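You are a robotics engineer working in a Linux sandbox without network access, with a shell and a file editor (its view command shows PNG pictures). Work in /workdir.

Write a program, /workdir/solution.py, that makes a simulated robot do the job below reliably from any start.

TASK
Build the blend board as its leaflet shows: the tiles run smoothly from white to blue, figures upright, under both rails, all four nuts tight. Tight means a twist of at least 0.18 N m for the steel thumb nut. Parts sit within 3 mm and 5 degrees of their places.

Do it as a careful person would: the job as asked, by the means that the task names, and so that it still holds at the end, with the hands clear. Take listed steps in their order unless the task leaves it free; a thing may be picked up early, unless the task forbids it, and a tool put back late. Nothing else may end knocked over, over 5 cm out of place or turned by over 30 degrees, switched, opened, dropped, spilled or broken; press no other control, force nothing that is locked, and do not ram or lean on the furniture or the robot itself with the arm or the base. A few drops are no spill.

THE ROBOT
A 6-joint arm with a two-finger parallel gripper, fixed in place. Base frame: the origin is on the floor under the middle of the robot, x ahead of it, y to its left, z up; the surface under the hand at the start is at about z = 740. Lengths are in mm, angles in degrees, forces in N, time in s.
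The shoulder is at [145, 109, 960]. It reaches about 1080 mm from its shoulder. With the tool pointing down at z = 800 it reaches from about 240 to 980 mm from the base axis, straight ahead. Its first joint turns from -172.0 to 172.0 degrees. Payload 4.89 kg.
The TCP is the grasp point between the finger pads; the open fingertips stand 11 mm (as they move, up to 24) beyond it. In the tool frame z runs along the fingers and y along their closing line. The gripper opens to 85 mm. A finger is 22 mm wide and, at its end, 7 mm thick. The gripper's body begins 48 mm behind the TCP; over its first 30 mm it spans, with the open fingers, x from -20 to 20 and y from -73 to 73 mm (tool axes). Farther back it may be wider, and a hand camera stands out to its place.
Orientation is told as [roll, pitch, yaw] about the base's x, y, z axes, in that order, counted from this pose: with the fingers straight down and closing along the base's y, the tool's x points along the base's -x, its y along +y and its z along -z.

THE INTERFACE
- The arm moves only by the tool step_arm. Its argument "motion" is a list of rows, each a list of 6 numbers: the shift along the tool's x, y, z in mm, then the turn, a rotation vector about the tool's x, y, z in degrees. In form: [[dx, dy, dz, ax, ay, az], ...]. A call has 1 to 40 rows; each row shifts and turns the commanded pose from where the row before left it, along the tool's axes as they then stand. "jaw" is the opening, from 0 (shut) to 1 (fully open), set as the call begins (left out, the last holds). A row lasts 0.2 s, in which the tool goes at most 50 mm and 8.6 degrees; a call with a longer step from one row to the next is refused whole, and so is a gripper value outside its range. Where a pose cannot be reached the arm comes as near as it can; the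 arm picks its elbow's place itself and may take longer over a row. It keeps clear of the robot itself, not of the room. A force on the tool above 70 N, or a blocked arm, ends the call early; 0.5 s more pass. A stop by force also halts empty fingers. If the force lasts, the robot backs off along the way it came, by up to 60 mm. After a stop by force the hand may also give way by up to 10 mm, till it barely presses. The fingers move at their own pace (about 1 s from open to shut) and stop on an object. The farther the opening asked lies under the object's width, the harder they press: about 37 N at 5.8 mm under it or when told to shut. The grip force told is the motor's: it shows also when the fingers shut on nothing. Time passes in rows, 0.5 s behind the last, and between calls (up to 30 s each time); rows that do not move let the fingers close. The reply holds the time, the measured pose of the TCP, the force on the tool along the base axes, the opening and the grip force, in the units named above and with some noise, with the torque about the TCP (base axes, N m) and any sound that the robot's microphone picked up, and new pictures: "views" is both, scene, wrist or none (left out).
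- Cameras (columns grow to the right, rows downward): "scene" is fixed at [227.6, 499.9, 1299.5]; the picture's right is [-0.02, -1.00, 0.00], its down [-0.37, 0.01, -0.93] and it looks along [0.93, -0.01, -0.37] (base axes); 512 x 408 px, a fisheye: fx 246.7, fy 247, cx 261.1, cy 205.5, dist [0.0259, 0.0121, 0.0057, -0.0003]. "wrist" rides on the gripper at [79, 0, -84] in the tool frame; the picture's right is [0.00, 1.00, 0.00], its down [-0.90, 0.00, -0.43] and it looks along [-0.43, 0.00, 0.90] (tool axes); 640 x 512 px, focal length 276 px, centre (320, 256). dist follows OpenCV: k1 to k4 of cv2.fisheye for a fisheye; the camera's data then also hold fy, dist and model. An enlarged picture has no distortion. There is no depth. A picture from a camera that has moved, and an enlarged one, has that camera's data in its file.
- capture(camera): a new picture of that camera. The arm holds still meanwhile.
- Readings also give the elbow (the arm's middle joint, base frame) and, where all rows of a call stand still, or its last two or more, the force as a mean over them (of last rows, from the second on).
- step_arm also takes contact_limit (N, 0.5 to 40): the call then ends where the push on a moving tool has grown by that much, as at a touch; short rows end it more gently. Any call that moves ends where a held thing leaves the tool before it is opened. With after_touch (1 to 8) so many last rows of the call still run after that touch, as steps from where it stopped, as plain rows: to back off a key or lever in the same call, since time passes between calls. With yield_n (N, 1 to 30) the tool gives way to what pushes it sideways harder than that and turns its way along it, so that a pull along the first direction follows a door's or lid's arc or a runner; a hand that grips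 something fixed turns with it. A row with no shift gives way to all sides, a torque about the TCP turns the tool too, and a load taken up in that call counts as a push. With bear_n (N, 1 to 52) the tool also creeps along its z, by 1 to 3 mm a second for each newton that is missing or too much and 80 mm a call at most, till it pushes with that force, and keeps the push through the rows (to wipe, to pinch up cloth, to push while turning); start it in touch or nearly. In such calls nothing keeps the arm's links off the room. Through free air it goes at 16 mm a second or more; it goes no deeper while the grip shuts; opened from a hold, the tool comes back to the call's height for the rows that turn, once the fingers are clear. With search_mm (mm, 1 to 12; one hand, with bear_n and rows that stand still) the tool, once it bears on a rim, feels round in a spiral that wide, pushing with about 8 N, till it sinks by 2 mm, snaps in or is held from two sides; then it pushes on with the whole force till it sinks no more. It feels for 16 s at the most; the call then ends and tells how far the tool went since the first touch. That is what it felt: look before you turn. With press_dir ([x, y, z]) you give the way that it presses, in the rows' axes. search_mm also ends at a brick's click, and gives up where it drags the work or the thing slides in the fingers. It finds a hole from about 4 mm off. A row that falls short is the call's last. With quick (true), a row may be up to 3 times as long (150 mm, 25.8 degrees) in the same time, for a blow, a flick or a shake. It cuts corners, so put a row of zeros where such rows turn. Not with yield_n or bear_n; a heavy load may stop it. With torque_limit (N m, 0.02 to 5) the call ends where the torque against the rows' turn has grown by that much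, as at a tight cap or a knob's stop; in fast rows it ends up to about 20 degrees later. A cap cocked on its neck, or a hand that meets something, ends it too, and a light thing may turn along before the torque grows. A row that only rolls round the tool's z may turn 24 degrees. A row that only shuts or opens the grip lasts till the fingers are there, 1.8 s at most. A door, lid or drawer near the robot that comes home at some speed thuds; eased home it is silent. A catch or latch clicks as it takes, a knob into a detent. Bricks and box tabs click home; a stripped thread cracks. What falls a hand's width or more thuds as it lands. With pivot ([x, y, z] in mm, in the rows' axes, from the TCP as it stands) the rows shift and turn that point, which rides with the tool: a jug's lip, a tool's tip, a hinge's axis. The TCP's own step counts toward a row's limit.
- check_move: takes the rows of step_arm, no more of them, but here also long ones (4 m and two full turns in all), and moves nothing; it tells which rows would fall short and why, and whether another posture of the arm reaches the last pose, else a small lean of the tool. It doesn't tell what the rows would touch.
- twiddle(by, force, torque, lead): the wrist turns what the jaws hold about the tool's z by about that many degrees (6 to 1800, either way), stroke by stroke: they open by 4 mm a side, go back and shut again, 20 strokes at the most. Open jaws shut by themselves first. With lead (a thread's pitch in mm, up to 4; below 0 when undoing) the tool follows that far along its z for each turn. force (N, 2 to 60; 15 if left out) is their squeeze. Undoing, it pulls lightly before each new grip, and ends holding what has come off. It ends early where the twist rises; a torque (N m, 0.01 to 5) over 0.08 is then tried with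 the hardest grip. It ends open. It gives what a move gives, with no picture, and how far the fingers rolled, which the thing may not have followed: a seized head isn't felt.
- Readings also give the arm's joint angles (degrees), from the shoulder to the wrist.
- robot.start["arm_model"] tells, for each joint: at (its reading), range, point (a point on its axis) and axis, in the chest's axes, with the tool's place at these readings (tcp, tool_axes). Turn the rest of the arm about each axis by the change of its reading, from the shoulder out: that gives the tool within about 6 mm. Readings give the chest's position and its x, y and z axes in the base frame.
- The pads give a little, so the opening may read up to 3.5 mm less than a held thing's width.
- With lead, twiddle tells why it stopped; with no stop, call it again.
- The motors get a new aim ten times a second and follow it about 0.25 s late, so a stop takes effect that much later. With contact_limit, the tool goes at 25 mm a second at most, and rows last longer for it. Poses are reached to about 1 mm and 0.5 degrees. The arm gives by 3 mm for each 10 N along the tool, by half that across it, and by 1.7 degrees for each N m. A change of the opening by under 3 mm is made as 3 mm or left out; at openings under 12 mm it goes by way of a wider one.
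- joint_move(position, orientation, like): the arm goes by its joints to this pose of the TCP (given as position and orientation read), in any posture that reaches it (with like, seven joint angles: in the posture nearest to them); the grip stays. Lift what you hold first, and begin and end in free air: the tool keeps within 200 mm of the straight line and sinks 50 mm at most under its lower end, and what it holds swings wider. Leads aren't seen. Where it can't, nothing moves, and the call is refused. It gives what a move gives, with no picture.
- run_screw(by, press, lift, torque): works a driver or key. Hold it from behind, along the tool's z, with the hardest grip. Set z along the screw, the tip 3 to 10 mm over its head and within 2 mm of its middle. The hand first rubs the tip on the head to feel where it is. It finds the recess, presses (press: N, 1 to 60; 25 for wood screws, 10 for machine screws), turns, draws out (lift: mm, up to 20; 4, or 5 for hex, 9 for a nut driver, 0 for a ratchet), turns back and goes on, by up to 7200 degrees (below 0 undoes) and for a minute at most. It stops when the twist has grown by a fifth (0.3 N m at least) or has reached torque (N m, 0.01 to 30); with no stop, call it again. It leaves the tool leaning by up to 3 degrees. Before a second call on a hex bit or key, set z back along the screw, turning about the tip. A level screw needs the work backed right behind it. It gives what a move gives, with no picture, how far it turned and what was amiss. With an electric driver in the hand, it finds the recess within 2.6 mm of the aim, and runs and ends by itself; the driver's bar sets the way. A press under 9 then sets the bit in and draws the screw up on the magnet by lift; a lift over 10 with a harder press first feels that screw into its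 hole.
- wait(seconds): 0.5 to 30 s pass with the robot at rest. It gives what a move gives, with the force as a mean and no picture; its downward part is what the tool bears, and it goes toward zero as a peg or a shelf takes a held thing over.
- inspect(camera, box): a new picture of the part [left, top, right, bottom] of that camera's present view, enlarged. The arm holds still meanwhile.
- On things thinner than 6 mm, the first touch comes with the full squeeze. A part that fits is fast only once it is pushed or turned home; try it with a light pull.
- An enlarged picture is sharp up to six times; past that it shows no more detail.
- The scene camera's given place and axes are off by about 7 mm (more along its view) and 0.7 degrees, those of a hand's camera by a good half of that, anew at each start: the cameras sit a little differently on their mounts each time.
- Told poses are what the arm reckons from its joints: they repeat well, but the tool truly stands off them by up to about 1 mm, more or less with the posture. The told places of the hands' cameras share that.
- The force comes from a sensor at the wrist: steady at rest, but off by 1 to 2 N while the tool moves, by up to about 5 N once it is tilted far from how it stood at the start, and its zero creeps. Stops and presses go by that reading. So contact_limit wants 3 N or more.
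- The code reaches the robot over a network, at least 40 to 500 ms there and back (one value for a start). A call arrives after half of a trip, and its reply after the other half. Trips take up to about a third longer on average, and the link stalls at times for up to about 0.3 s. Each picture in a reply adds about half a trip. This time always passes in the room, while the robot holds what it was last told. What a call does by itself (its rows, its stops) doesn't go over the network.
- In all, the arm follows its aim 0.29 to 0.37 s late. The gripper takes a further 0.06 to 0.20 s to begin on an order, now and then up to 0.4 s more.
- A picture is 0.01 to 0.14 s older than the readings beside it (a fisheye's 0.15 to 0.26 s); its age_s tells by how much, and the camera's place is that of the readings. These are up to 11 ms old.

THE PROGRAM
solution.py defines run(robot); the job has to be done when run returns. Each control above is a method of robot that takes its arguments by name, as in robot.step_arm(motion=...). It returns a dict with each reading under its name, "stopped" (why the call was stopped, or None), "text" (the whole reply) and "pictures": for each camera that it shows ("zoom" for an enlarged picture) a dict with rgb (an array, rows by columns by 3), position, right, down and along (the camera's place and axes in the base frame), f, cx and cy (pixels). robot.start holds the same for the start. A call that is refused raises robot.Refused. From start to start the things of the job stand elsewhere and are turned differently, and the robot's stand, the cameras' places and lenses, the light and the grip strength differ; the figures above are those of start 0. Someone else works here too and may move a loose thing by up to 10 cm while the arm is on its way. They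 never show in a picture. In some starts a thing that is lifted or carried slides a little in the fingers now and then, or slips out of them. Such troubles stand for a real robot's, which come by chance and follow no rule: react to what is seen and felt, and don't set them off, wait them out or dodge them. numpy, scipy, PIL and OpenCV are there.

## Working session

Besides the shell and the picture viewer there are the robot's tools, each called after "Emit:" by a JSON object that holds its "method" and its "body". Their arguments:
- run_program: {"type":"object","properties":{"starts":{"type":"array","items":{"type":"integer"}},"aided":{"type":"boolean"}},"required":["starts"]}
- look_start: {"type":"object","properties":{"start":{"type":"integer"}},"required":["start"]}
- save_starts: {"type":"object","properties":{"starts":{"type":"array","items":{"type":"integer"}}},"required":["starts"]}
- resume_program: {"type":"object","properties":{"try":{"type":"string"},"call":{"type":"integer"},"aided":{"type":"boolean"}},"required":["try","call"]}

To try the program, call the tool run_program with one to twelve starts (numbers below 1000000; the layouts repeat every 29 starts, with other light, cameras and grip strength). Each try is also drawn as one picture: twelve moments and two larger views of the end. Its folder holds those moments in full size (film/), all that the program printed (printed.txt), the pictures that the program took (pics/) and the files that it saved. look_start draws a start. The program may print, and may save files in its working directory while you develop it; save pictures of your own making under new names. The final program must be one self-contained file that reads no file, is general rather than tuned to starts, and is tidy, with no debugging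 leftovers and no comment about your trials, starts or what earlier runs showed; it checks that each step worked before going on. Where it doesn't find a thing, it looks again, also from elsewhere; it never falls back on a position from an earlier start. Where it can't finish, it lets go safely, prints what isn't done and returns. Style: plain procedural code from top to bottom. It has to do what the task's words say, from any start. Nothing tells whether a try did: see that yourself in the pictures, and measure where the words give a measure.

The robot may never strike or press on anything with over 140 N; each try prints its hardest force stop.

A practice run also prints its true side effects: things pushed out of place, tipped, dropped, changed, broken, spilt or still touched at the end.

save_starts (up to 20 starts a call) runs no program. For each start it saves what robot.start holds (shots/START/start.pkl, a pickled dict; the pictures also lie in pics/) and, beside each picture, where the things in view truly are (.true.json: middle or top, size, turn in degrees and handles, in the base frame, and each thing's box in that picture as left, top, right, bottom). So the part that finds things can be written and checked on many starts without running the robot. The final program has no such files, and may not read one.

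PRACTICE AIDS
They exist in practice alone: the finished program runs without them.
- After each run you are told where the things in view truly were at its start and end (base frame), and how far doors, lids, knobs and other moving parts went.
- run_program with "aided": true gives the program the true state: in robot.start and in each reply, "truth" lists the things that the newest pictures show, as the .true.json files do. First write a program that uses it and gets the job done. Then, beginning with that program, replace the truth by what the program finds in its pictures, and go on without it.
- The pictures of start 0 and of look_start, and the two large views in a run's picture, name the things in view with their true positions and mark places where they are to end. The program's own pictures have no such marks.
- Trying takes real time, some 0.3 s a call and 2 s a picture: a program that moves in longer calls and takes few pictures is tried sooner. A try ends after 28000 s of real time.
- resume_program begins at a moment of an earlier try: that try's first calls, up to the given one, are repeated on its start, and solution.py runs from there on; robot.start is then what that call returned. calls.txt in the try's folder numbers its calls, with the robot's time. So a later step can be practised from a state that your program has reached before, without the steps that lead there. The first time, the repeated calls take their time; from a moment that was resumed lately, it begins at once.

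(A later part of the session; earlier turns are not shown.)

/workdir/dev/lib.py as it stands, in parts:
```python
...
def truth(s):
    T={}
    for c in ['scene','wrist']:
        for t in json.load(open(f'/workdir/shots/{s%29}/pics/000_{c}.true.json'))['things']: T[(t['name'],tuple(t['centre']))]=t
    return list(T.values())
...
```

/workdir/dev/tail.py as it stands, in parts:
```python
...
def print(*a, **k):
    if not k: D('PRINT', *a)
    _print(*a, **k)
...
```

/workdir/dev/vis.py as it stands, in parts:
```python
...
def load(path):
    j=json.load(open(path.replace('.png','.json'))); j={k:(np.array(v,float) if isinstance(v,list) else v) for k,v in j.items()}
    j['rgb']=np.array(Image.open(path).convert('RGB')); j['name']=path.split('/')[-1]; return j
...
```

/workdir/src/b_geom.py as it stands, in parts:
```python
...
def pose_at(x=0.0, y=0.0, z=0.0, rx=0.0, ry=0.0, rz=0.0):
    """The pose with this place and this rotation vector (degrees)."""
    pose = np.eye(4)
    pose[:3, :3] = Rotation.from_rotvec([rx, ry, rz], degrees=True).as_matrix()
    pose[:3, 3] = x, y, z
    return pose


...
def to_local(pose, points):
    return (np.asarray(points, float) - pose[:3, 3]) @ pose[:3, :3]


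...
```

```bash
cd /workdir && cat src/f_clear.py src/g_survey.py src/g_z_fallen.py
```

```text
# ---------------------------------------------------------------- keeping clear

def tip_length(opening):
    """How far the fingertips stand beyond the TCP: they swing on links of 57 mm."""
    return np.sqrt(57.0 ** 2 - (opening / 2 - 5) ** 2) - 33.1


def block(spacing, *spans):
    axes = [np.linspace(low, high, int((high - low) / spacing) + 2) for low, high in spans]
    return np.stack(np.meshgrid(*axes), -1).reshape(-1, 3)


def hand_points(opening):
    """Points that fill the fingers, the gripper's body and the camera."""
    tip, inner = -tip_length(opening), opening / 2
    finger = np.vstack([block(6, (-11, 11), (inner, inner + 8), (tip, tip + 4)),
                        block(7, (-11, 11), (inner, inner + 12.5), (tip + 8, tip + 30)),
                        block(8, (-14, 14), (inner, inner + 18), (tip + 30, tip + 44)),
                        block(10, (-20, 20), (inner, inner + 31), (tip + 44, 78))])
    return np.vstack([finger, finger * [1, -1, 1], block(20, (-42, 62), (-50, 50), (70, 240)),
                      block(12, (-104, -40), (-24, 24), (72, 125))])


def moving_points(job):
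    """The hand with what it holds."""
    if not job.held:
        return hand_points(85.0)
    length, width, height = SIZE[job.held.kind]
    part = block(12, (-length / 2, length / 2), (-width / 2, width / 2), (-height, 0))
    return np.vstack([hand_points(job.width), to_base(job.held.grip, part)])


def clearance(job, points, but=None):
    """The least distance of these points from the board, its studs, the loose parts and the leaflet."""
    boxes = [(part.pose, SIZE[part.kind][:2]) for part in job.loose + job.built if part is not but]
    boxes += [(job.board @ pose_at(y=-7, z=RIB_HEIGHT), (400, 130))]
    boxes += [(job.board @ pose_at(x, y, STUD_HEIGHT), (12, 12)) for x, y in STUDS]
    gaps = []
    for top, size in boxes:
        local = to_local(top, points)
        outside = np.column_stack([abs(local[:, :2]) - np.array(size) / 2, local[:, 2]])
        gaps.append(np.linalg.norm(np.maximum(outside, 0), axis=1).min())
    if job.leaflet is not None:
        local = to_local(job.leaflet @ pose_at(rx=LEAFLET_SLOPE), points)
        outside = np.column_stack([abs(local[:, 0]) - LEAFLET_SIZE[0] / 2 - 4, local[:, 2] - 3,
                                   points[:, 2] - TABLE_Z - LEAFLET_SIZE[2]])
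        gaps.append(np.linalg.norm(np.maximum(outside, 0), axis=1).min())
    return min(gaps)


def drawn_in(job, hand):
    """This pose, or one just so much nearer to the shoulder that the arm reaches it."""
    inward = (job.arm.shoulder - hand[:3, 3])[:2]
    for _ in range(100):
        if posture(job, hand)[2] > 6:
            break
        hand = pose_at(*3 * inward / np.linalg.norm(inward)) @ hand
    return hand


def travel(job, goal, **options):
    """Goes up, across and down to a pose, on the shortest of some ways that is clear of all things."""
    points, ways = moving_points(job), []
    frame = job.board if job.leaflet is None else job.leaflet
    for limit in (1000, 0, -60, -120, -180, -240, -300):
        for height in (45, 60, 90) if job.held else (90,):
            ends = [drawn_in(job, raised(hand, max(0, TABLE_Z + height - to_base(hand, points)[:, 2].min())))
                    for hand in (job.aim, goal)]
            detour = [pose_at(*frame[:3, 1] * min(0, limit - seen_from(frame, end)[1, 3])) @ end for end in ends]
            way = [ends[0], *detour, ends[1]]
            path = path_through(job, way, 20)
            gap = min(clearance(job, to_base(hand, points)) for hand in path)
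            ways.append((gap + min(0, min(posture(job, hand)[2] for hand in path)), way))
            if ways[-1][0] > 14:
                break
        if ways[-1][0] > 14:
            break
    gap, way = max(ways, key=lambda way: round(way[0]))
    if gap <= 14: D("tight travel", gap)  #D
    move(job, *way, goal, pace=25 if job.held else 40, **options)


# ---------------------------------------------------------------- looking round

def new_job(robot):
    job = SimpleNamespace(robot=robot, arm=arm_measures(robot.start), mount=np.eye(4), board=None,
                          leaflet=None, loose=[], built=[], held=None, lost_at=None, shunned=[])
    note(job, robot.start)
    job.aim = job.hand
    job.wide = as_view(robot.start["pictures"]["wrist"], job.mount)
    job.camera = seen_from(job.hand, job.wide.told)
    return job


def vantage(job, point, aside=0.0):
    """A high pose from which the camera sees this point clear of the fingers."""
    outward = heading(point - job.arm.shoulder) + aside
    for lean in (10, 0, 18, 26, 34, -10, 42):
        hand = pose_at(rz=outward) @ pose_at(ry=-lean)
        eye = to_base(pose_at(point[0], point[1], TABLE_Z, rz=outward),
                      [-400 * np.tan(np.radians(lean + 8)), 0, 400])
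        hand[:3, 3] = eye - to_base(hand, job.camera[:3, 3])
        if reachable(job, hand, spare=20):
            return hand
    return None


def look_from_above(job, point, aside=0.0):
    hand = vantage(job, np.asarray(point, float), aside)
    if hand is not None and job.board is None:
        move(job, hand, rest=2)
    elif hand is not None:
        travel(job, hand, rest=2)
    if not job.held and job.width < 80:
        step(job, still(1), opening=85)
    return look(job)


def find_board(job):
    """Looks over the table till the board's print shows."""
    for aside in (0, 25, -25):
        for way in (0, -30, 30, -60, 60):
            middle = pose_at(*job.arm.shoulder[:2], TABLE_Z + BOARD_THICKNESS, rz=way) @ pose_at(x=700)
            view = look_from_above(job, middle[:3, 3], aside)
            _, board = match_lettering(view, middle, 330, range(0, 360, 2), 2.5)
            likeness, board = match_lettering(view, board, 12, np.arange(-2, 2.1, 0.5), 1.5)
            if likeness > 0.7:
                set_board(job, board)
                return True
    return False


def calibrate(job):
    """Finds how the camera truly sits on the hand, by seeing the board's print from all sides."""
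    places = [(0, -110, 150, 25, 0, 90), (0, 10, 150, 0, 0, 90), (-60, -10, 120, 0, 22, 60),
              (-80, -30, 80, 0, 0, 0), (0, -100, 140, 0, 0, -50), (-20, -30, 110, 0, 0, 0),
              (60, -10, 120, 0, -22, 120), (80, -30, 80, 0, 0, 180), (0, -100, 140, 0, 0, 230),
              (20, -30, 110, 0, 0, 180)]
    views = [job.wide]
    for *place, yaw in places:
        hand = job.board @ pose_at(*place) @ pose_at(rz=yaw)
        if reachable(job, hand) and clearance(job, to_base(hand, moving_points(job))) > 20:
            travel(job, hand, rest=3)
            views.append(look(job))
    solved = solve_mount(views, job.board)
    if solved is None or solved[2] > 0.6:
        return False
    job.mount, job.board = solved[0], levelled(solved[1])
    job.table = job.board[2, 3] - BOARD_THICKNESS - PRINT_HEIGHT
    D("mount", parts_of(job.mount), "board", parts_of(job.board), solved[2], len(views))  #D
    return True


def find_leaflet(job):
    for x, aside in ((60, 0), (160, 0), (60, 25), (60, -25)):
        view = look_from_above(job, to_base(job.board, [x, 120, 0]), aside)
        likeness, foot = match_leaflet(view, job.board)
        D("leaflet", likeness, parts_of(seen_from(job.board, foot))[[0, 1, 5]])  #D
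        if likeness > 0.72:
            job.leaflet = foot
            return True
    return False


def check_board(job):
    """Measures the board anew by a word and the arrow. Tells whether it was near its old place."""
    view = look(job)
    guess = match_lettering(view, job.board, 12, np.arange(-3, 3.1, 0.5), 1.0)[1]
    fits = [fit_board(view, start, 0.5) for start in (job.board, guess)]
    pose, agreeing = max(fits, key=lambda fitted: len(fitted[1]))
    D(" board", parts_of(seen_from(job.board, pose))[[0, 1, 2, 5]], (abs(agreeing[:, 3]) > 0.3).sum(), (abs(agreeing[:, 0]) < 89).sum())  #D
    good = (abs(agreeing[:, 3]) > 0.3).sum() > 120 and (abs(agreeing[:, 0]) < 89).sum() > 30
    if good:
        set_board(job, pose)
    return good


def refine_board(job):
    """Corrects the board's pose a little by whatever the camera sees of its print."""
    pose, agreeing = fit(look(job), job.board, LETTERING_EDGES, GREY, (1.2, 0.6), (0.15, 0.5, 0.1, 0, 0, 0.07))
    D(" refine", parts_of(seen_from(job.board, pose))[[0, 1, 2, 5]], len(agreeing))  #D
    if len(agreeing) > 70:
        set_board(job, pose)
    return len(agreeing) > 70


def set_board(job, pose):
    job.board = pose
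    for part in job.built:
        part.pose = pose @ pose_at(*part.place.at)


def remember(job, part):
    job.loose = [other for other in job.loose if not (
        other.kind == part.kind and (distance(other.pose, part.pose) < 20 or part.figure and part.figure == other.figure))]
    job.loose.append(part)


def at_height(part, z):
    """Where a sighted part would be if its top were at this height."""
    way = part.pose[:3, 3] - part.eye
    return pose_at(*way * (z - part.pose[2, 3]) / way[2]) @ part.pose


def over_board(job, pose):
    x, y, _ = to_local(job.board, pose[:3, 3])
    return abs(x) < 200 and -72 < y < 58


def is_built(job, part):
    return any(other.kind == part.kind and distance(at_height(part, other.pose[2, 3]), other.pose) < 5
               for other in job.built)


def scan(job, point, aside=0.0, level=0.0):
    """Looks down on a place and notes the loose parts that lie round it, about level mm over the table."""
    view = look_from_above(job, point, aside)
    for kind, length, width, cell, least in (("rail", 800, 620, 2.0, 0), ("tile", 520, 520, 1.5, 0.68),
                                             ("nut", 520, 520, 1.0, 0.58)):
        area = pose_at(point[0], point[1], job.table + level + SIZE[kind][2], rz=heading(job.board[:3, 0]))
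        for guess, score in guesses_in(view, kind, area, length, width, cell):
            known = any(part.kind == kind and distance(part.pose, guess) < 8 for part in job.loose)
            if known or score < least or is_built(job, SimpleNamespace(kind=kind, pose=guess, eye=view.camera[:3, 3])):
                continue
            if kind == "rail":
                part = examine(view, kind, guess)
            else:
                part = part_near(look_closely(job, around(guess, 90, 90)), kind, guess, 10)
            D(" scan", kind, score, to_local(job.board, guess[:3, 3])[:2], part and part.figure, bool(part))  #D
            if part:
                on_board = at_height(part, job.table + max(level, BOARD_THICKNESS) + SIZE[kind][2])
                part.pose = on_board if over_board(job, on_board) else at_height(part, job.table + SIZE[kind][2])
                remember(job, part)


def missing(job, kind):
    return sum(place.kind == kind for place in PLACES) - sum(part.kind == kind for part in job.loose + job.built)


def survey(job, aside=0.0):
    """Looks all round the board, till no part is missing."""
    for x, y in ((-300, 120), (0, 120), (300, 120), (300, -230), (0, -230), (-300, -230)):
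        if any(missing(job, kind) > 0 for kind in SIZE):
            scan(job, to_base(job.board, [x, y, 0]), aside)


# ---------------------------------------------------------------- finding a fallen part

def sunk(edges, depth):
    return edges - [0, 0, depth, 0, 0, 0]


# The top and the underside of a part: each face's outline, and the edges within it.
FACES = {"tile": [(TILE_EDGES[::2], []), (sunk(TILE_EDGES[::2], 17.2), [])],
         "nut": [(sunk(circle_edges(12.3, 48), 0.4), [NUT_HOLE]),
                 (sunk(circle_edges(12.3, 48), 9.1), [sunk(NUT_HOLE[::2], 15), sunk(circle_edges(7.2, 36), 15)])]}


def watch(job, point):
    """Keeps a picture of the table round a point, to tell later what has changed there."""
    job.watched = SimpleNamespace(point=point, view=look_from_above(job, point))


def changed_places(job):
    """The middles of the patches that look different since the kept picture."""
    now = look_from_above(job, job.watched.point)
    points = to_base(pose_at(*job.watched.point[:2], job.table + 10), grid(900, 900, 2.0))
    old, new = (ndimage.gaussian_filter(np.log(colours_at(view, points) + 30), (0.7, 0.7, 0))
                for view in (job.watched.view, now))
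    new -= np.nanmedian(new - old, axis=(0, 1))
    beyond = np.maximum(new - ndimage.maximum_filter(old, (5, 5, 1)), ndimage.minimum_filter(old, (5, 5, 1)) - new)
    change = ndimage.gaussian_filter((np.nan_to_num(beyond).max(2) - 0.05).clip(0, 0.2), 4)
    labels, count = ndimage.label(change > 0.01)
    places = []
    for label in range(1, count + 1):
        middle = np.average(points[labels == label], axis=0, weights=change[labels == label])
        sighting = SimpleNamespace(pose=pose_at(*middle), eye=now.camera[:3, 3])
        on_board = at_height(sighting, job.table + BOARD_THICKNESS + 20)
        places.append(on_board if over_board(job, on_board) else sighting.pose)
        D(" changed", to_local(job.board, places[-1][:3, 3]), (labels == label).sum(), change[labels == label].max())  #D
    job.change = change  #D
    return places


def views_round(job, place, size):
    """Close, slanting pictures of a place from as many sides as the arm can look."""
    views, outward = [], heading(place[:3, 3] - job.arm.shoulder)
    for aside in (-150, -90, -30, 30, 90, 150):
        side = pose_at(*place[:3, 3], rz=outward + aside)
        for slant, lean in ((42, 10), (42, 25), (42, 40), (25, 0), (55, 50), (10, -10)):
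            hand = side @ pose_at(ry=-lean)
            hand[:3, 3] = to_base(side @ pose_at(ry=-slant), [0, 0, 280]) - hand[:3, :3] @ job.camera[:3, 3]
            if reachable(job, hand, 15) and clearance(job, to_base(hand, moving_points(job))) > 25:
                travel(job, hand, rest=3)
                views.append(look_closely(job, to_base(place, block(size, *[(-size / 2, size / 2)] * 3))))
                break
    return views


def edges_shown(kind, pose, view):
    """The edges that a view shows of a tile or nut in any pose; None if it sees the faces too slantingly."""
    eye = to_local(pose, view.camera[:3, 3])
    eye /= np.linalg.norm(eye)
    if abs(eye[2]) < 0.25:
        return None
    (outline, marks), (far_outline, _) = FACES[kind][::1 if eye[2] > 0 else -1]
    return np.vstack([outline, *marks, far_outline[far_outline[:, 3:] @ eye > 0.15]])


def flattened(edges, pose, screen, eye):
    """Edges of a part as they appear from the eye on the plane of a screen."""
    eye = to_local(screen, eye)
    ends = []
    for points in (edges[:, :3], edges[:, :3] + np.cross(edges[:, 3:], [0, 0, 1])):
        rays = to_local(screen, to_base(pose, points)) - eye
        ends.append(eye - rays * eye[2] / rays[:, 2:])
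    normals = np.cross(ends[1] - ends[0], [0, 0, 1])
    return np.hstack([ends[0], normals / np.linalg.norm(normals, axis=1, keepdims=True)])


def attitudes(kind):
    """Turns that come near every way in which a tile's outline or a nut can lie."""
    for tilt in range(0, 91 if kind == "tile" else 181, 15):
        for way in np.linspace(0, 360, max(1, round(24 * np.sin(np.radians(tilt)))), endpoint=False):
            for yaw in range(0, 180, 10) if kind == "tile" else (0,):
                yield pose_at(rz=way) @ pose_at(ry=tilt) @ pose_at(rz=yaw)


def likely_poses(views, kind, place, others):
    """The poses near a place, but not at these other parts, in which a tile or nut suits the views best."""
    cell, size, middle = (2.0, 170, 9.0) if kind == "tile" else (1.2, 110, 7.5)
    points = to_base(place, block(cell, (-30, 30), (-30, 30), (-24, 30)))
    for other in others:
        points = points[np.linalg.norm(points - to_base(other.pose, [0, 0, -middle]), axis=1) > 10]
    screens = []
    for view in views:
        screen = np.c_[view.camera[:, :3], place[:, 3]]
        lines = lines_of(slopes_of(colours_at(view, to_base(screen, grid(size, size, cell)))))
        spots = flattened(np.c_[points, np.ones((len(points), 3))], np.eye(4), screen, view.camera[:3, 3])
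        columns, rows = np.round(spots[:, :2] / cell + len(lines) // 2).astype(int).clip(0, len(lines) - 1).T
        screens.append((view, screen, lines, rows * len(lines) + columns))
    found = []
    for attitude in attitudes(kind):
        lying = attitude @ pose_at(z=middle)
        pose, total, count = pose_at(*place[:3, 3]) @ lying, np.zeros(len(points), np.float32), 1
        for view, screen, lines, cells in screens:
            edges = edges_shown(kind, pose, view)
            if edges is not None:
                total += agreement(lines, flattened(edges, pose, screen, view.camera[:3, 3]), cell, power=2).take(cells)
                count += 1
        found.append((total.max() / count, pose_at(*points[total.argmax()]) @ lying))
    return [pose for _, pose in sorted(found, key=lambda item: -item[0])[:8]]


def fallen_part(views, kind, place, others):
    """The tile or nut that lies near a place, however it has fallen, or None."""
    fits = []
    for guess in likely_poses(views, kind, place, others):
        sights = [(view, edges_shown(kind, guess, view)) for view in views]
        sights = [(view, edges) for view, edges in sights if edges is not None]
        if len(sights) > 1:
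            pose, agreeing = fit_together(sights, guess, None, (3.0, 2.0, 1.5, 1.5), (5, 5, 5, 10, 10, 10 * (kind == "tile")))
            fits.append((len(agreeing) / sum(len(edges) for _, edges in sights), pose))
    share, pose = max(fits, key=lambda fitted: fitted[0], default=(0, None))
    D(" fallen", [fitted[0] for fitted in fits], [lean_of(fitted[1]) for fitted in fits])  #D
    if share < 0.45:
        return None
    figure = None
    if kind == "tile":
        faces = [pose, pose @ pose_at(z=-SIZE["tile"][2], ry=180)]
        likeness, figure, pose = max((read_figure(view, face) for view in views for face in faces
                                      if to_local(face, view.camera[:3, 3])[2] > 0), key=lambda reading: reading[0])
        D(" figure", likeness, figure)  #D
        if likeness < 0.7:
            figure, pose = None, max(faces, key=lean_of)
    return SimpleNamespace(kind=kind, pose=pose, figure=figure)
```

```bash
cd /workdir && cat src/h_pick.py src/i_build.py; cat dev/droptest.py
```

```text
# ---------------------------------------------------------------- taking and putting down

def grasp_of(kind, width, floor, yaw, pitch=0, roll=0, along=0):
    """A way to grip a part, with the lowest corner of the fingertips floor mm over its underside."""
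    tip = tip_length(width)
    hand = pose_at(x=along, rz=yaw) @ pose_at(rx=roll) @ pose_at(ry=pitch) @ pose_at(z=tip - 5)
    corners = [[x, y * (width / 2 + 8), -tip] for x in (-11, 11) for y in (-1, 1)]
    hand = raised(hand, floor - SIZE[kind][2] - to_base(hand, corners)[:, 2].min())
    final = pitch == 0 and along == 0 and width == SIZE[kind][1] and (kind == "nut" or yaw % 180 == 0)
    askew = 0 if kind == "nut" else abs(wrapped(4 * yaw)) / 4
    return SimpleNamespace(hand=hand, width=width, along=along, final=final,
                           cost=60 * (not final) + abs(pitch) + 3 * abs(roll) + abs(along) / 5 + 2 * askew)


# Only a "final" grip suits the board. The others reach farther, or into tighter places, to bring a part nearer.
PITCHES = (0, 8, -8, 16, -16, 24, -24, 32, -32, 40, -40, 48, -48, 56, -56)
GRASPS = {
    "tile": [grasp_of("tile", SIZE["tile"][1 - side % 2], 3.0 if pitch else 6.5, 90 * side + askew, pitch)
             for side in range(4) for askew in (0, 9, -9) for pitch in PITCHES],
    "nut": [grasp_of("nut", SIZE["nut"][1], 3.0, yaw, pitch)
            for yaw in range(0, 360, 12) for pitch in PITCHES],
    "rail": [grasp_of("rail", SIZE["rail"][1], 1.5 if roll else 2.0, yaw, pitch, roll, along)
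             for yaw in (0, 180) for roll in (0, 2, -2, 4, -4, 6, -6, 8, -8, 10, -10)
             for along, pitch in ((0, 0), (0, 16), (0, -16), (0, 32), (60, 0), (-60, 0), (120, 0), (-120, 0))]}


def hover_over(job, hand, height):
    return drawn_in(job, raised(hand, height))


def room_for(job, part, grasp):
    """The room round a hand that grips the part in this way."""
    hand = levelled(part.pose) @ grasp.hand
    return min(clearance(job, to_base(hand, hand_points(grasp.width)), but=part),
               to_base(hand, [-104, 0, 72])[2] - job.table - 20)


def best_grasp(job, part, shunned=()):
    """The plainest grip on a part that the arm reaches with room for the hand, or None."""
    best, least = None, np.inf
    for grasp in sorted(GRASPS[part.kind], key=lambda grasp: grasp.cost):
        hand = levelled(part.pose) @ grasp.hand
        if grasp.cost > least:
            break
        if not reachable(job, raised(hand, 25)) or any(close_to(hand, other, 15, 25) for other in shunned):
            continue
        gap = room_for(job, part, grasp)
        cost = grasp.cost + abs(posture(job, hand)[1]) / 30 + 100 / max(gap - 3.5, 0.1) ** 0.8
        if gap > 4 and cost < least:
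            best, least = grasp, cost
            job.gap = gap  #D
    return best


def forget(job, part):
    job.loose = [other for other in job.loose if other is not part]


def look_before_taking(job, part, grasp):
    """Measures a part's pose from over its grip: a rail by its two holes, a small part from two places."""
    length, width, height = SIZE[part.kind]
    sightings = []
    for ahead, above in ((-50, 170),) if part.kind == "rail" else ((30, 90), (0, 45)):
        middle = pose_at(x=-grasp.along) @ grasp.hand
        hand = hover_over(job, levelled(part.pose) @ middle @ pose_at(x=ahead), above)
        if sightings:
            move(job, hand, rest=2)
        else:
            travel(job, hand, rest=2, opening=85)
        view = look(job) if part.kind == "rail" else look_closely(job, around(part.pose, length + 36, width + 36))
        seen = part_near(view, part.kind, part.pose, 18)
        if not seen or seen.figure != part.figure:
            forget(job, part)
            job.lost_at = part.pose
            raise Setback(f"the {part.kind} is not where it was")
        back = heading(part.pose[:3, 0]) - heading(seen.pose[:3, 0])
        part.pose = seen.pose @ pose_at(rz={"tile": 0, "rail": 180 * round(back / 180), "nut": back}[part.kind])
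        sightings.append(seen)
    if len(sightings) == 2:
        point, miss = crossing(*sightings)
        D(" sight", [s.score for s in sightings], "dz", point[2] - job.table - height, "miss", miss)  #D
        if miss < 2 and point[2] > job.table + height + 4:
            part.pose[:3, 3] = point


def reach_down(job, part, hand):
    """Lowers the open fingers round a part. A rail is so thin that they feel for what it lies on."""
    if part.kind != "rail":
        move(job, hand, pace=2, contact_limit=4, rest=1)
        return job.hand[2, 3] < hand[2, 3] + 3
    if not move(job, raised(hand, 3), pace=2, contact_limit=4):
        return False
    if not move(job, raised(hand, -6), pace=0.6, contact_limit=3, rest=1):
        floor = to_base(job.hand, hand_points(job.width))[:, 2].min()
        D(" floor", floor + SIZE["rail"][2] - part.pose[2, 3], job.force)  #D
        part.pose[2, 3] = floor + SIZE["rail"][2]
        move(job, raised(job.hand, 2.0), rest=1)
    return True


def take(job, part):
    """Grips a part and lifts it a little."""
    for _ in range(3):
        grasp, planned = best_grasp(job, part, job.shunned), part.pose
        if grasp is None:
            job.shunned = []
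            raise Setback(f"there is no way to grip the {part.kind}")
        D("take", part.kind, part.figure, to_local(job.board, part.pose[:3, 3])[:2], "lean", lean_of(grasp.hand), "w", grasp.width, "gap", job.gap, "posture", posture(job, part.pose @ grasp.hand))  #D
        look_before_taking(job, part, grasp)
        if close_to(planned, part.pose, 4, 3):
            break
    hand = levelled(part.pose) @ grasp.hand
    opening = grasp.width + np.clip(room_for(job, part, grasp), 5, 10)
    move(job, hover_over(job, hand, 45), raised(hand, 24), opening=opening, rest=3)
    if not reach_down(job, part, hand):
        job.shunned.append(hand)
        move(job, raised(hand, 24), pace=10)
        raise Setback(f"the hand touched something beside the {part.kind}")
    step(job, still(5), opening=grasp.width - 8)
    forget(job, part)
    job.held = SimpleNamespace(kind=part.kind, figure=part.figure, width=grasp.width, final=grasp.final,
                               grip=squared(seen_from(job.hand, part.pose), part.kind))
    move(job, raised(hand, 25), pace=10)


def squared(grip, kind):
    """A part's pose in the hand once the pads have centred it and turned its sides flat to them."""
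    grip = grip.copy()
    if kind != "nut":
        across = max((sign * grip[:3, axis] for axis in (0, 1) for sign in (1, -1)), key=lambda way: way[1])
        grip[:3, :3] = Rotation.from_rotvec(np.cross(across, [0, 1, 0])).as_matrix() @ grip[:3, :3]
    grip[1, 3] = 0
    return grip


def hand_for(job, pose):
    """The pose of the hand that brings the held part to this one."""
    return pose @ np.linalg.inv(job.held.grip)


def release(job, lift=45):
    opening, job.held = job.held.width + 10, None
    step(job, still(4), opening=opening)
    move(job, raised(job.aim, 18), hover_over(job, job.aim, lift), pace=12, rest=2)


def free_spots(job):
    """Poses on the table before the board where the held part can be left and then gripped well."""
    held, spots = job.held, []
    length, width, height = SIZE[held.kind]
    now = levelled(job.hand @ held.grip)
    outline = block(10, (-length / 2, length / 2), (-width / 2, width / 2), (-height, 0))
    for x in range(-240, 241, 30):
        for y in range(-300, -109, 15):
            spot = now.copy()
            spot[:3, 3] = *to_base(job.board, [x, y, 0])[:2], job.table + height
            room = clearance(job, to_base(spot, outline))
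            if room > 10 and abs(x) + length / 2 < 270:
                spots.append((distance(spot, now) / 30 - min(room, 55), spot))
    for _, spot in sorted(spots, key=lambda spot: spot[0]):
        for turn in (0, 15, -15, 30, -30, 60, -60):
            part = SimpleNamespace(kind=held.kind, figure=held.figure, pose=spot @ pose_at(rz=turn))
            hand = hand_for(job, part.pose)
            same_side = abs(posture(job, hand)[1] - posture(job, job.hand)[1]) < 120
            points = np.vstack([to_base(hand, hand_points(held.width + 10)), to_base(part.pose, outline)])
            if reachable(job, hand, 30) and same_side and clearance(job, points) > 10:
                grasp = best_grasp(job, part)
                if grasp and grasp.final:
                    yield part


def put_down(job):
    """Leaves the held part on a free spot of the table."""
    taken = []
    for part in free_spots(job):
        if any(distance(part.pose, other) < 70 for other in taken):
            continue
        hand = hand_for(job, part.pose)
        travel(job, raised(hand, 26))
        if move(job, raised(hand, 6), pace=4, contact_limit=4):
            move(job, raised(hand, -1), pace=1, contact_limit=4, rest=1)
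        D(" put down", to_local(job.board, part.pose[:3, 3])[:2], job.hand[2, 3] - hand[2, 3])  #D
        if job.hand[2, 3] < hand[2, 3] + 8:
            release(job)
            remember(job, part)
            return part
        taken.append(part.pose)
    raise Setback("there is no free spot on the table")


def seek(job, place):
    """A loose part that suits a place. One that has gone astray is looked for, and taken, before the others."""
    def suiting():
        return [part for part in job.loose if (part.kind, part.figure) == (place.kind, place.figure)]

    if job.lost_at is not None:
        for aside, level in ((0, 0), (40, 26), (-40, 44)):
            if missing(job, place.kind) > 0:
                scan(job, job.lost_at[:3, 3], aside, level)
    for aside in (0, 30, -30):
        if not suiting():
            survey(job, aside)
    if not suiting():
        raise Setback(f"no {place.kind} for it is to be seen")
    near, job.lost_at = job.board @ pose_at(*place.at) if job.lost_at is None else job.lost_at, None
    return min(suiting(), key=lambda part: (not over_board(job, part.pose), distance(part.pose, near)))


def fetch(job, place):
    """Ends with the part for a place in the hand, in a grip that suits the board."""
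    take(job, seek(job, place))
    if not job.held.final:
        take(job, put_down(job))
    if not job.held.final:
        raise Setback(f"the {place.kind} cannot be gripped squarely")


# ---------------------------------------------------------------- building

HELD_EDGES = {"tile": TILE_EDGES[abs(TILE_EDGES[:, 0]) > 13], "nut": NUT_HOLE,
              "rail": RAIL_EDGES[(abs(RAIL_EDGES[:, 0]) > 20) & (abs(RAIL_EDGES[:, 0]) < 110)]}


def check_grip(job):
    """Measures how the held part sits in the fingers now."""
    held = job.held
    length, width, _ = SIZE[held.kind]
    guess, edges = job.hand @ held.grip, HELD_EDGES[held.kind]
    tint, freedom, least = {"tile": (None, (5, 3, 2, 0.5, 5, 1), 0.6), "nut": (None, (5, 3, 1, 0, 15, 0), 0.7),
                            "rail": (WOOD, (0, 3, 2, 0, 5, 2), 0.35)}[held.kind]
    view = look(job) if held.kind == "rail" else look_closely(job, around(guess, length + 24, width + 24))
    fits = []
    for sunk, tipped in ((0, 0), (3, 0), (0, 8), (0, -8), (6, 0), (-3, 0), (3, 16), (3, -16), (9, 0)):
        start = guess @ pose_at(z=-sunk, ry=tipped)
        fits.append(fit_nut(view, start, freedom) if held.kind == "nut" else
                    fit(view, start, edges, tint, (3.0, 2.0, 1.0, 0.5), freedom))
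        if len(fits[-1][1]) > 1.35 * least * len(edges):
            break
    pose, agreeing = max(fits, key=lambda fitted: len(fitted[1]))
    D(" grip", parts_of(seen_from(guess, pose)), len(agreeing) / len(edges), len(fits))  #D
    if len(agreeing) < least * len(edges):
        raise Setback(f"the {held.kind} has shifted in the fingers")
    if held.kind == "rail":
        pose = guess @ pose_at(*parts_of(seen_from(guess, pose)) * [0, 1, 0, 0, 0, 1])
    held.grip = seen_from(job.hand, pose)
    if lean_of(held.grip) > 12:
        raise Setback(f"the {held.kind} has tipped in the fingers")


def bring_over_board(job, pose):
    """Takes the held part, or else the hand, to a pose in the board's frame and measures the board from there."""
    for _ in range(3):
        hand = hand_for(job, job.board @ pose) if job.held else job.board @ pose
        travel(job, drawn_in(job, levelled(hand)), rest=3)
        if check_board(job):
            return
        if not find_board(job):
            break
    raise Setback("the board is not to be seen")


def hover_with(job, pose):
    """Brings the held part to a pose just over its place and takes a last look at the board and the grip."""
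    move(job, hand_for(job, pose), pace=15, rest=3)
    refine_board(job)
    check_grip(job)


def held_pose(job):
    return job.hand @ job.held.grip


def tile_pose(job, place, sideways, height, tilt):
    """A tile over its pocket, tilted down toward one corner, which is moved toward the pocket's corner."""
    length, width, thickness = SIZE["tile"]
    corner = np.array([length / 2, -width / 2, -thickness])
    moved = corner + place.at + [sideways, -sideways, height]
    return job.board @ pose_at(*moved, rx=5 * tilt, ry=6 * tilt) @ pose_at(*-corner)


def dip_tile(job, place):
    """Lowers the tilted tile till its lowest corner is inside the pocket."""
    for sideways in (-1.0, -1.0, -2.0, 0.0):
        hover_with(job, tile_pose(job, place, sideways, 25, 1))
        settle(job, hand_for(job, tile_pose(job, place, sideways, 22, 1)), 0.5, 0.3)
        if move(job, hand_for(job, tile_pose(job, place, sideways, 8, 1)), pace=2, contact_limit=4):
            move(job, hand_for(job, tile_pose(job, place, sideways, 1.6, 1)), pace=1, contact_limit=4, rest=1)
        check_grip(job)
        D(" dip", job.tries, parts_of(seen_from(tile_pose(job, place, sideways, 1.6, 1), held_pose(job))), job.force)  #D
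        if close_to(held_pose(job), tile_pose(job, place, sideways, 1.0, 1), 2.2, 2.5):
            return
        move(job, raised(job.aim, 20), pace=5)
    raise Setback("the tile does not go into its pocket")


def lay_tile(job, place):
    """Dips one corner of the tile into its pocket, slides it into the pocket's corner and lays it flat."""
    bring_over_board(job, pose_at(-45 * np.sign(job.held.grip[0, 0]), -10, 75))
    move(job, hand_for(job, tile_pose(job, place, -1.0, 48, 1)), pace=25)
    dip_tile(job, place)
    laid = move(job, *(hand_for(job, tile_pose(job, place, *way)) for way in ((0.9, 1.6, 1), (0.9, 1.2, 0.3), (0.3, 0.5, 0))),
                pace=0.7, contact_limit=15, rest=1)
    D(" laid", laid, parts_of(seen_from(tile_pose(job, place, 0, 0, 0), held_pose(job))), job.force)  #D
    release(job)
    refine_board(job)
    goal = job.board @ pose_at(*place.at)
    part = examine(look_closely(job, around(goal, 70, 80)), "tile", goal, (5, 5, 4, 8, 8, 5))
    D(" SEAT", part and parts_of(seen_from(goal, part.pose)))  #D
    if not part or part.figure != place.figure or not close_to(goal, part.pose, 2.6, 2.6):
        job.lost_at = goal
        if part:
            remember(job, part)
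        raise Setback("the tile is not flat in its pocket")


def lay_rail(job, place):
    """Lowers the rail over its two studs; where it meets their tips, it tries a little aside."""
    yaw = 0 if held_pose(job)[:3, 0] @ job.board[:3, 0] > 0 else 180
    bring_over_board(job, pose_at(-45 * np.sign(job.hand[:3, 0] @ job.board[:3, 0]), -10, 68, rz=yaw))
    for x, y in ((0, 0), (0, 0), (1.0, 0), (-1.0, 0)):
        aim = pose_at(x, y) @ pose_at(*place.at, rz=yaw)
        hover_with(job, raised(job.board @ aim, 38))
        goal = job.board @ aim
        settle(job, hand_for(job, raised(goal, 33)), 0.35, 0.11)
        e = parts_of(seen_from(goal, held_pose(job)))  #D
        move(job, hand_for(job, raised(goal, -1)), pace=1.5, contact_limit=4, rest=1)
        above = seen_from(goal, held_pose(job))[2, 3]
        D(" rail", (x, y), job.tries, e[[0, 1, 5]], above, job.force)  #D
        if above < 8:
            release(job)
            return
        move(job, raised(job.aim, 52 - above), pace=5)
        if above < 21:
            break
    raise Setback("the rail does not go over its studs")


def start_nut(job, place):
    """Slips the nut over the end of its stud and gives it its first turn."""
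    job.held.grip = job.held.grip @ pose_at(rz=-lean_and_yaw(job.held.grip)[1])
    on_tip = pose_at(*place.at[:2], STUD_HEIGHT - PRINT_HEIGHT + SIZE["nut"][2], rz=90)
    bring_over_board(job, raised(on_tip, 25))
    for x, y in ((0, 0), (0, 0), (1.0, 0), (-1.0, 0), (0, 0.9), (0, -0.9)):
        hover_with(job, job.board @ raised(on_tip, 12))
        goal = job.board @ on_tip @ pose_at(x, y)
        settle(job, hand_for(job, raised(goal, 5)), 0.3, 1.0)
        move(job, hand_for(job, raised(goal, -9.5)), pace=0.7, contact_limit=3, rest=1)
        check_grip(job)
        D(" nut", (x, y), job.tries, parts_of(seen_from(goal, held_pose(job))), job.force)  #D
        if held_pose(job)[2, 3] < goal[2, 3] - 5 and lean_of(held_pose(job)) < 5:
            job.held = None
            turn_nut(job, 360)
            return
        move(job, raised(job.aim, 10), pace=4)
    raise Setback("the nut does not go over its stud")


def turn_nut(job, by):
    """Turns the nut between the fingers. Tells whether the twist has risen to the one asked for."""
    reply = note(job, job.robot.twiddle(by=by, lead=THREAD_PITCH, torque=NUT_TORQUE))
    job.aim = job.hand
    D(" twiddle", reply["stopped"], reply.get("fingers rolled"), reply.get("strokes"), job.width)  #D
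    return "rose to the torque" in (reply["stopped"] or "")


def nut_on_stud(job, place):
    """The pose of the nut that sits on this stud, as the camera sees it now."""
    seat = job.board @ pose_at(*place.at)
    view = look_closely(job, around(seat, 50, 50))
    fits = [fit_nut(view, raised(seat, z), (1, 1, 3, 0, 0, 0)) for z in (0, 3, 6, 9)]
    pose, agreeing = max(fits, key=lambda fitted: len(fitted[1]))
    point, miss = crossing(SimpleNamespace(pose=seat, eye=raised(seat, 100)[:3, 3]),
                           SimpleNamespace(pose=pose, eye=view.camera[:3, 3]))
    D(" on stud", point[2] - seat[2, 3], miss, len(agreeing))  #D
    if len(agreeing) < 0.55 * len(NUT_HOLE) or miss > 3:
        raise Setback("the nut is not to be seen on its stud")
    return pose_at(*point)


def tighten_nut(job, place):
    """Runs a started nut down till it is tight on the rail."""
    grasp_height = tip_length(SIZE["nut"][1]) - 9.5
    if distance(job.hand, job.board @ pose_at(*place.at)) > 5:
        bring_over_board(job, raised(pose_at(*place.at, rz=90), 55))
        step(job, still(3), opening=SIZE["nut"][1] + 12)
    for _ in range(8):
        hand = raised(nut_on_stud(job, place), grasp_height) @ pose_at(rz=lean_and_yaw(job.hand)[1])
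        if not move(job, raised(hand, 4), hand, pace=2.5, contact_limit=5, rest=1):
            raise Setback("the hand touched something beside the nut")
        if turn_nut(job, 1080):
            if nut_on_stud(job, place)[2, 3] > to_base(job.board, place.at)[2] + 1.8:
                raise Setback("the nut binds before it is down")
            move(job, raised(job.aim, 18), hover_over(job, job.aim, 45), pace=12)
            return
    raise Setback("the nut does not get tight")


def add_part(job, place):
    fetch(job, place)
    {"tile": lay_tile, "rail": lay_rail, "nut": start_nut}[place.kind](job, place)
    job.built.append(SimpleNamespace(kind=place.kind, place=place, pose=job.board @ pose_at(*place.at)))


def attempt(job, action, place):
    """Does a step, beginning it again after a setback. Tells whether it is done."""
    for _ in range(8):
        try:
            if job.held:
                put_down(job)
            action(job, place)
            return True
        except Setback as setback:
            print(f"{place.name}: {setback}")
    return False


def run(robot):
    job = new_job(robot)
    robot.job = job  #D
    if not (find_board(job) and find_leaflet(job) and calibrate(job) and find_leaflet(job)):
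        print("Nothing is built: the board and its leaflet were not found.")
        return
    survey(job)
    for place in PLACES:
        if PLACES.index(place) not in DO: continue  #D
        if not attempt(job, add_part, place) or place.kind == "nut" and TIGHT and not attempt(job, tighten_nut, place):
            print("Not done:", place.name)
            break
    else:
        for place in PLACES[9:] * TIGHT:
            attempt(job, tighten_nut, place)
    look_from_above(job, job.board[:3, 3])
DROP=0
def _run(robot):
    job = new_job(robot); robot.job = job; job.cases=[]
    find_board(job) and find_leaflet(job) and calibrate(job) and find_leaflet(job)
    survey(job)
    rng=np.random.default_rng(int(abs(job.board[0, 3]) * 1000))
    for i,place in enumerate(PLACES):
        try:
            if job.held: put_down(job)
            job.lost_at=None
            if i in (0,1,2): add_part(job, place); continue
            if i in (7,8): continue
            part=[p for p in job.loose if (p.kind,p.figure)==(place.kind,place.figure) and not over_board(job,p.pose)][0]
            if place.kind=='tile': at=[(-25,0),(90,-68),(-100,60),(170,0)][i-3]+rng.uniform(-8,8,2);z=rng.uniform(75,95)
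            else: at=[(-100,-150),(-90,0),(0,-75),(240,-60)][i-9]+rng.uniform(-8,8,2);z=rng.uniform(45,80)
            goal=job.board@pose_at(*at,z)
            watch(job,(goal[:3,3]+part.pose[:3,3])/2)
            take(job,part)
            hand=job.hand.copy();hand[:3,3]+=goal[:3,3]-held_pose(job)[:3,3]
            travel(job,drawn_in(job,hand))
            step(job,still(3),opening=job.held.width+8)
        except Setback as e:
            print(place.name, e)
            if 'fingers' in str(e) and not job.held:
                P=changed_places(job);n0=_S.n
                if P:
                    p=min(P,key=lambda p:distance(p,job.lost_at));views_round(job,p,90 if place.kind=='tile' else 70)
                    job.cases.append((place.kind,place.figure,p,n0,_S.n,list(job.loose),list(job.built)))
```

```bash
cd /workdir && cat dev/lib.py | head -60; cat dev/cases.py dev/t7.py; ls shots/3 shots/3/pics; python3 - <<'E'
import json
d=json.load(open('/workdir/shots/3/pics/000_scene.true.json'))
print(type(d)); 
x=d if isinstance(d,list) else d.get('things',d)
print(str(x)[:900])
E
ls runs | tail -20; grep -h "changed\|not in the" runs/014*/log.txt | head -40
```

```text
import glob,json,sys,time
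from PIL import Image, ImageDraw
for _f in sorted(glob.glob('/workdir/src/*.py')): exec(compile(open(_f).read(),_f,'exec'))
np.set_printoptions(precision=2,suppress=True,linewidth=190)
def loadpic(path):
    j=json.load(open(path.replace('.png','.json'))); j={k:(np.array(v,float) if isinstance(v,list) else v) for k,v in j.items()}
    j['rgb']=np.array(Image.open(path).convert('RGB')); return j
def V(path,mount=np.eye(4)):
    v=as_view(loadpic(path),mount); v.name=path.split('/')[-1]; return v
def draw(view,pts,col=(255,0,0),im=None,s=1):
    if im is None: im=cv2.resize(view.rgb.astype(np.uint8),None,fx=s,fy=s,interpolation=cv2.INTER_CUBIC)
    for u,v in (pixels_of(view,pts).reshape(-1,2)+.5)*s-.5:
        if 0<=u<im.shape[1]-1 and 0<=v<im.shape[0]-1: cv2.circle(im,(int(round(u)),int(round(v))),1,col,-1)
    return im
def sheet(ims,cols,path='/tmp/a.png',s=1):
    ims=[np.nan_to_num(i).clip(0,255).astype(np.uint8) for i in ims]
    ims=[np.dstack([i]*3) if i.ndim==2 else i for i in ims]
    if s!=1: ims=[cv2.resize(i,None,fx=s,fy=s,interpolation=cv2.INTER_AREA if s<1 else cv2.INTER_CUBIC) for i in ims]
    h=max(i.shape[0] for i in ims);w=max(i.shape[1] for i in ims)
    W=np.zeros((h*((len(ims)+cols-1)//cols),w*cols,3),np.uint8)
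    for k,i in enumerate(ims): W[h*(k//cols):h*(k//cols)+i.shape[0],w*(k%cols):w*(k%cols)+i.shape[1]]=i
    Image.fromarray(W).save(path)
def truth(s):
    T={}
    for c in ['scene','wrist']:
        for t in json.load(open(f'/workdir/shots/{s%29}/pics/000_{c}.true.json'))['things']: T[(t['name'],tuple(t['centre']))]=t
    return list(T.values())
import pickle
def load_run(r):
    if not r.startswith('runs'): r=glob.glob(f'/workdir/runs/{r}')[0]
    d=pickle.load(open(r+'/data.pkl','rb'));R=SimpleNamespace(dir=r,log=d['log'],start=d['start'],job=SimpleNamespace(**d['job']))
    fs=sorted(glob.glob(r+'/pics/*.png'),key=lambda f:int(f.split('/')[-1].split('_')[0]))[2:]
    R.pic=dict(zip([i+1 for i,l in enumerate(R.log) if l[0] in('capture','inspect')],fs))
    R.view=lambda n:V(R.pic[max(k for k in R.pic if k<=n)],R.job.mount)
    R.lines=open(r+'/log.txt').read().split('\n')
    def hand(n):
        j=SimpleNamespace();note(j,[l[2] for l in R.log[:n] if 'position' in l[2]][-1]);return j.hand
    R.hand=hand
    return R
exec(open('dev/lib.py').read())
CASES=[]
for r in sorted(glob.glob('runs/014_*')):
    R=load_run(r)
    for kind,fig,p,n0,n1,loose,built in R.job.cases:
        T=[t for x in R.log[n0-1:n1] for t in x[2].get('truth',[]) if kind in t['name']]
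        old=[t for x in R.log[:n0-4] for t in x[2].get('truth',[])]
        T=[t for t in T if not any(o['name']==t['name'] and np.linalg.norm(np.subtract(o['centre'],t['centre']))<3 for o in old)] or T
        t=min(T,key=lambda t:np.linalg.norm(np.array(t['centre'])-p[:3,3]))
        CASES.append(SimpleNamespace(R=R,kind=kind,fig=fig,p=p,ns=[n for n in R.pic if n0<n<=n1],n0=n0,t=t,loose=loose,built=built))
if __name__=='__main__' and len(sys.argv)>1:
  for i,c in enumerate(CASES):
    print(i,c.R.dir[-7:],c.kind,len(c.ns),c.t['tilt'],(c.t['centre']-c.p[:3,3]).round(),[' '.join(l.split(']')[-1].split()) for l in c.R.lines if l.startswith(f'{c.n0}/') and 'changed' in l])
exec(open('dev/cases.py').read().split("if __name__")[0])
def D(*a): print('    ',*[np.round(x,2) if isinstance(x,(list,float,np.floating)) else x for x in a])
ims=[]
for i in eval(sys.argv[1]):
    c=CASES[i];views=[c.R.view(n) for n in c.ns];t0=time.time()
    p=fallen_part(views,c.kind,c.p,[o for o in c.loose+c.built if o.kind==c.kind])
    print(i,c.kind,c.fig,c.t['tilt'],p and (p.figure,round(lean_of(p.pose)),(to_base(p.pose,[0,0,-SIZE[c.kind][2]/2])-c.t['centre']).round(1)),round(time.time()-t0),flush=True)
shots/3:
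pics
start.pkl

shots/3/pics:
000_scene.json
000_scene.png
000_scene.true.json
000_wrist.json
000_wrist.png
000_wrist.true.json
<class 'dict'>
[{'name': 'blend board', 'centre': [771.0, -53.0, 772.0], 'size': [400.0, 130.0, 64.0], 'yaw': -91.0, 'tilt': 0, 'foot_top_z': [740.0, 804.0], 'box': [225, 349, 336, 442]}, {'name': 'canvas tile', 'centre': [741.0, -355.0, 749.0], 'size': [44.0, 54.0, 18.0], 'yaw': -59.0, 'tilt': 0, 'foot_top_z': [740.0, 758.0], 'box': [312, 444, 341, 474]}, {'name': 'canvas tile', 'centre': [737.0, 276.0, 749.0], 'size': [44.0, 54.0, 18.0], 'yaw': 82.0, 'tilt': 0, 'foot_top_z': [740.0, 758.0], 'box': [212, 347, 227, 359]}, {'name': 'canvas tile', 'centre': [573.0, -384.0, 749.0], 'size': [44.0, 54.0, 18.0], 'yaw': -172.0, 'tilt': 0, 'foot_top_z': [740.0, 758.0], 'box': [254, 489, 288, 504]}, {'name': 'canvas tile', 'centre': [840.0, 270.0, 749.0], 'size': [44.0, 54.0, 18.0], 'yaw': 69.0, 'tilt': 0, 'foot_top_z': [740.0, 758.0], 'box': [235, 344, 249, 353]}, {'name': 'canvas tile', 'centre': [550.0, -230
012_start10
012_start3
012_start4
012_start5
012_start6
012_start7
012_start8
012_start9
013_start12
013_start13
013_start15
013_start16
013_start17
013_start18
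014_start20
014_start21
014_start23
014_start25
014_start26
015_start9
147/296 PRINT the 50% tile the tile is not in the fingers
150/301  changed [-282 132 -12.8] 76809 0.20
150/301  changed [195 323 -12.8] 3683 0.04
150/301  changed [243 433 -12.8] 2228 0.05
150/301  changed [294 477 -12.8] 33 0.02
150/301  changed [180 0.63 19.2] 459 0.03
150/301  changed [160 -63 19.2] 106 0.02
150/301  changed [159 448 -12.8] 404 0.02
150/301  changed [123 -5.52 19.2] 188 0.03
150/301  changed [58 413 -12.8] 3553 0.05
150/301  changed [126 -91 -12.8] 31 0.02
150/301  changed [-71 456 -12.8] 2120 0.05
150/301  changed [-1.98 274 -12.8] 5 0.02
150/301  changed [-29.5 -50 19.2] 110 0.02
150/301  changed [-89 343 -12.8] 2882 0.04
150/301  changed [-108 225 -12.8] 904 0.04
150/301  changed [-74 82 -12.8] 72 0.02
150/301  changed [-95 -13.7 19.2] 153 0.03
150/301  changed [-93 14.8 19.2] 44 0.02
150/301  changed [-140 -15.4 19.2] 135 0.02
150/301  changed [-165 222 -12.8] 37 0.02
150/301  changed [-184 -64 19.2] 125 0.02
150/301  changed [-186 -18.4 19.2] 2 0.02
174/356 PRINT the 65% tile the tile is not in the fingers
177/360  changed [611 208 -12.8] 8 0.02
177/360  changed [588 246 -12.8] 4 0.02
177/360  changed [445 58 -12.8] 91 0.03
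177/360  changed [405 246 -12.8] 4 0.02
177/360  changed [229 -326 -12.8] 1687 0.20
177/360  changed [74 -91 -12.8] 2665 0.20
177/360  changed [-129 248 -12.8] 26 0.02
177/360  changed [-211 248 -12.8] 38 0.03
201/415 PRINT the 80% tile the tile is not in the fingers
204/420  changed [-349 -4.55 -12.8] 67752 0.20
204/420  changed [125 212 -12.8] 2417 0.03
204/420  changed [172 335 -12.8] 1254 0.03
204/420  changed [189 19.0 19.2] 37 0.02
204/420  changed [101 -85 -12.8] 92 0.02
204/420  changed [91 -171 -12.8] 8 0.02
204/420  changed [44.6 16.2 19.2] 486 0.03
```

```bash
cd /workdir && cat > /tmp/c.py <<'E'
exec(open('dev/lib.py').read())
for s in range(29):
    T=truth(s);b=[t for t in T if t['name']=='blend board'][0]
    B=pose_at(*b['centre'],rz=b['yaw'])
    o=[(t['name'][:8],*to_local(B,t['centre'])[:2].round().astype(int).tolist(),int(max(t['size'][:2])),int(t['foot_top_z'][1]-740)) for t in T if not any(w in t['name'] for w in('tile','nut','rail','board','leaf'))]
    P=np.array([to_local(B,t['centre'])[:2] for t in T if any(w in t['name'] for w in('tile','nut'))])
    print(s,P.min(0).round(),P.max(0).round(),' '.join(' '.join(map(str,x))+';' for x in o if abs(x[1])<800 and abs(x[2])<600))
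E
python3 /tmp/c.py; cat dev/t6.py
```

```text
0 [-284. -313.] [290. 273.] blue pot 444 -112 43 12;
1 [-344. -260.] [340. 146.] 
2 [-389. -274.] [328.  77.] 
3 [-404. -264.] [334.  64.] blue pot 385 -109 43 12; teal pai 457 -108 38 44;
4 [-325. -308.] [299. 168.] blue pot 434 -121 43 12; teal pai 506 -122 38 44;
5 [-314. -290.] [337. 176.] 
6 [-322. -245.] [335. 225.] 
7 [-336. -265.] [296. 113.] 
8 [-371. -214.] [351. 215.] 
9 [-366. -314.] [339. 222.] 
10 [-309. -257.] [357. 139.] 
11 [-365. -307.] [331. 174.] 
12 [-344. -231.] [298.  73.] 
13 [-354. -377.] [334. 190.] 
14 [-367. -305.] [334. 162.] 
15 [-361. -230.] [348. 134.] 
16 [-317. -243.] [304. 189.] 
17 [-316. -330.] [358. 231.] 
18 [-288. -356.] [320. 154.] 
19 [-360. -209.] [285. 226.] 
20 [-313. -322.] [367. 258.] 
21 [-331. -308.] [342. 142.] blue pot 422 -119 43 12;
22 [-369. -327.] [269.  85.] 
23 [-323. -298.] [339. 171.] 
24 [-327. -233.] [310. 187.] 
25 [-341. -198.] [366. 296.] 
26 [-353. -258.] [280. 225.] 
27 [-370. -250.] [359. 110.] 
28 [-342. -266.] [360. 144.] blue pot 425 -98 43 12; teal pai 497 -96 38 44;
exec(open('dev/cases.py').read())
L=[]
def D(*a): L.append(a)
ims=[]
for i,c in enumerate(CASES):
    R=c.R;caps=[n for n in R.pic if R.log[n-1][0]=='capture' and n<c.n0 and close_to(R.hand(n),R.hand(c.n0),8,3)]
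    old,now=R.view(caps[-1]),R.view(c.n0);j=R.job
    w=now.camera[:3,:3]@[0,(170-256)/276,1];pt=now.camera[:3,3]+w*(740-now.camera[2,3])/w[2]
    j.watched=SimpleNamespace(point=pt,view=old);look_from_above=lambda *a:now;L.clear()
    P=changed_places(j)
    i>15 and print(i,c.kind,parts_of(seen_from(R.hand(caps[-1]),R.hand(c.n0))).round(1),[(int(np.linalg.norm((p[:3,3]-c.t['centre'])[:2])),int(l[2]),round(float(l[3]),2)) for p,l in zip(P,L)])
    if i in (4,13,17,24): ims+=[old.rgb,now.rgb,cv2.resize(j.change*2500,(512,512))]
sheet(ims,3,s=.55)
```

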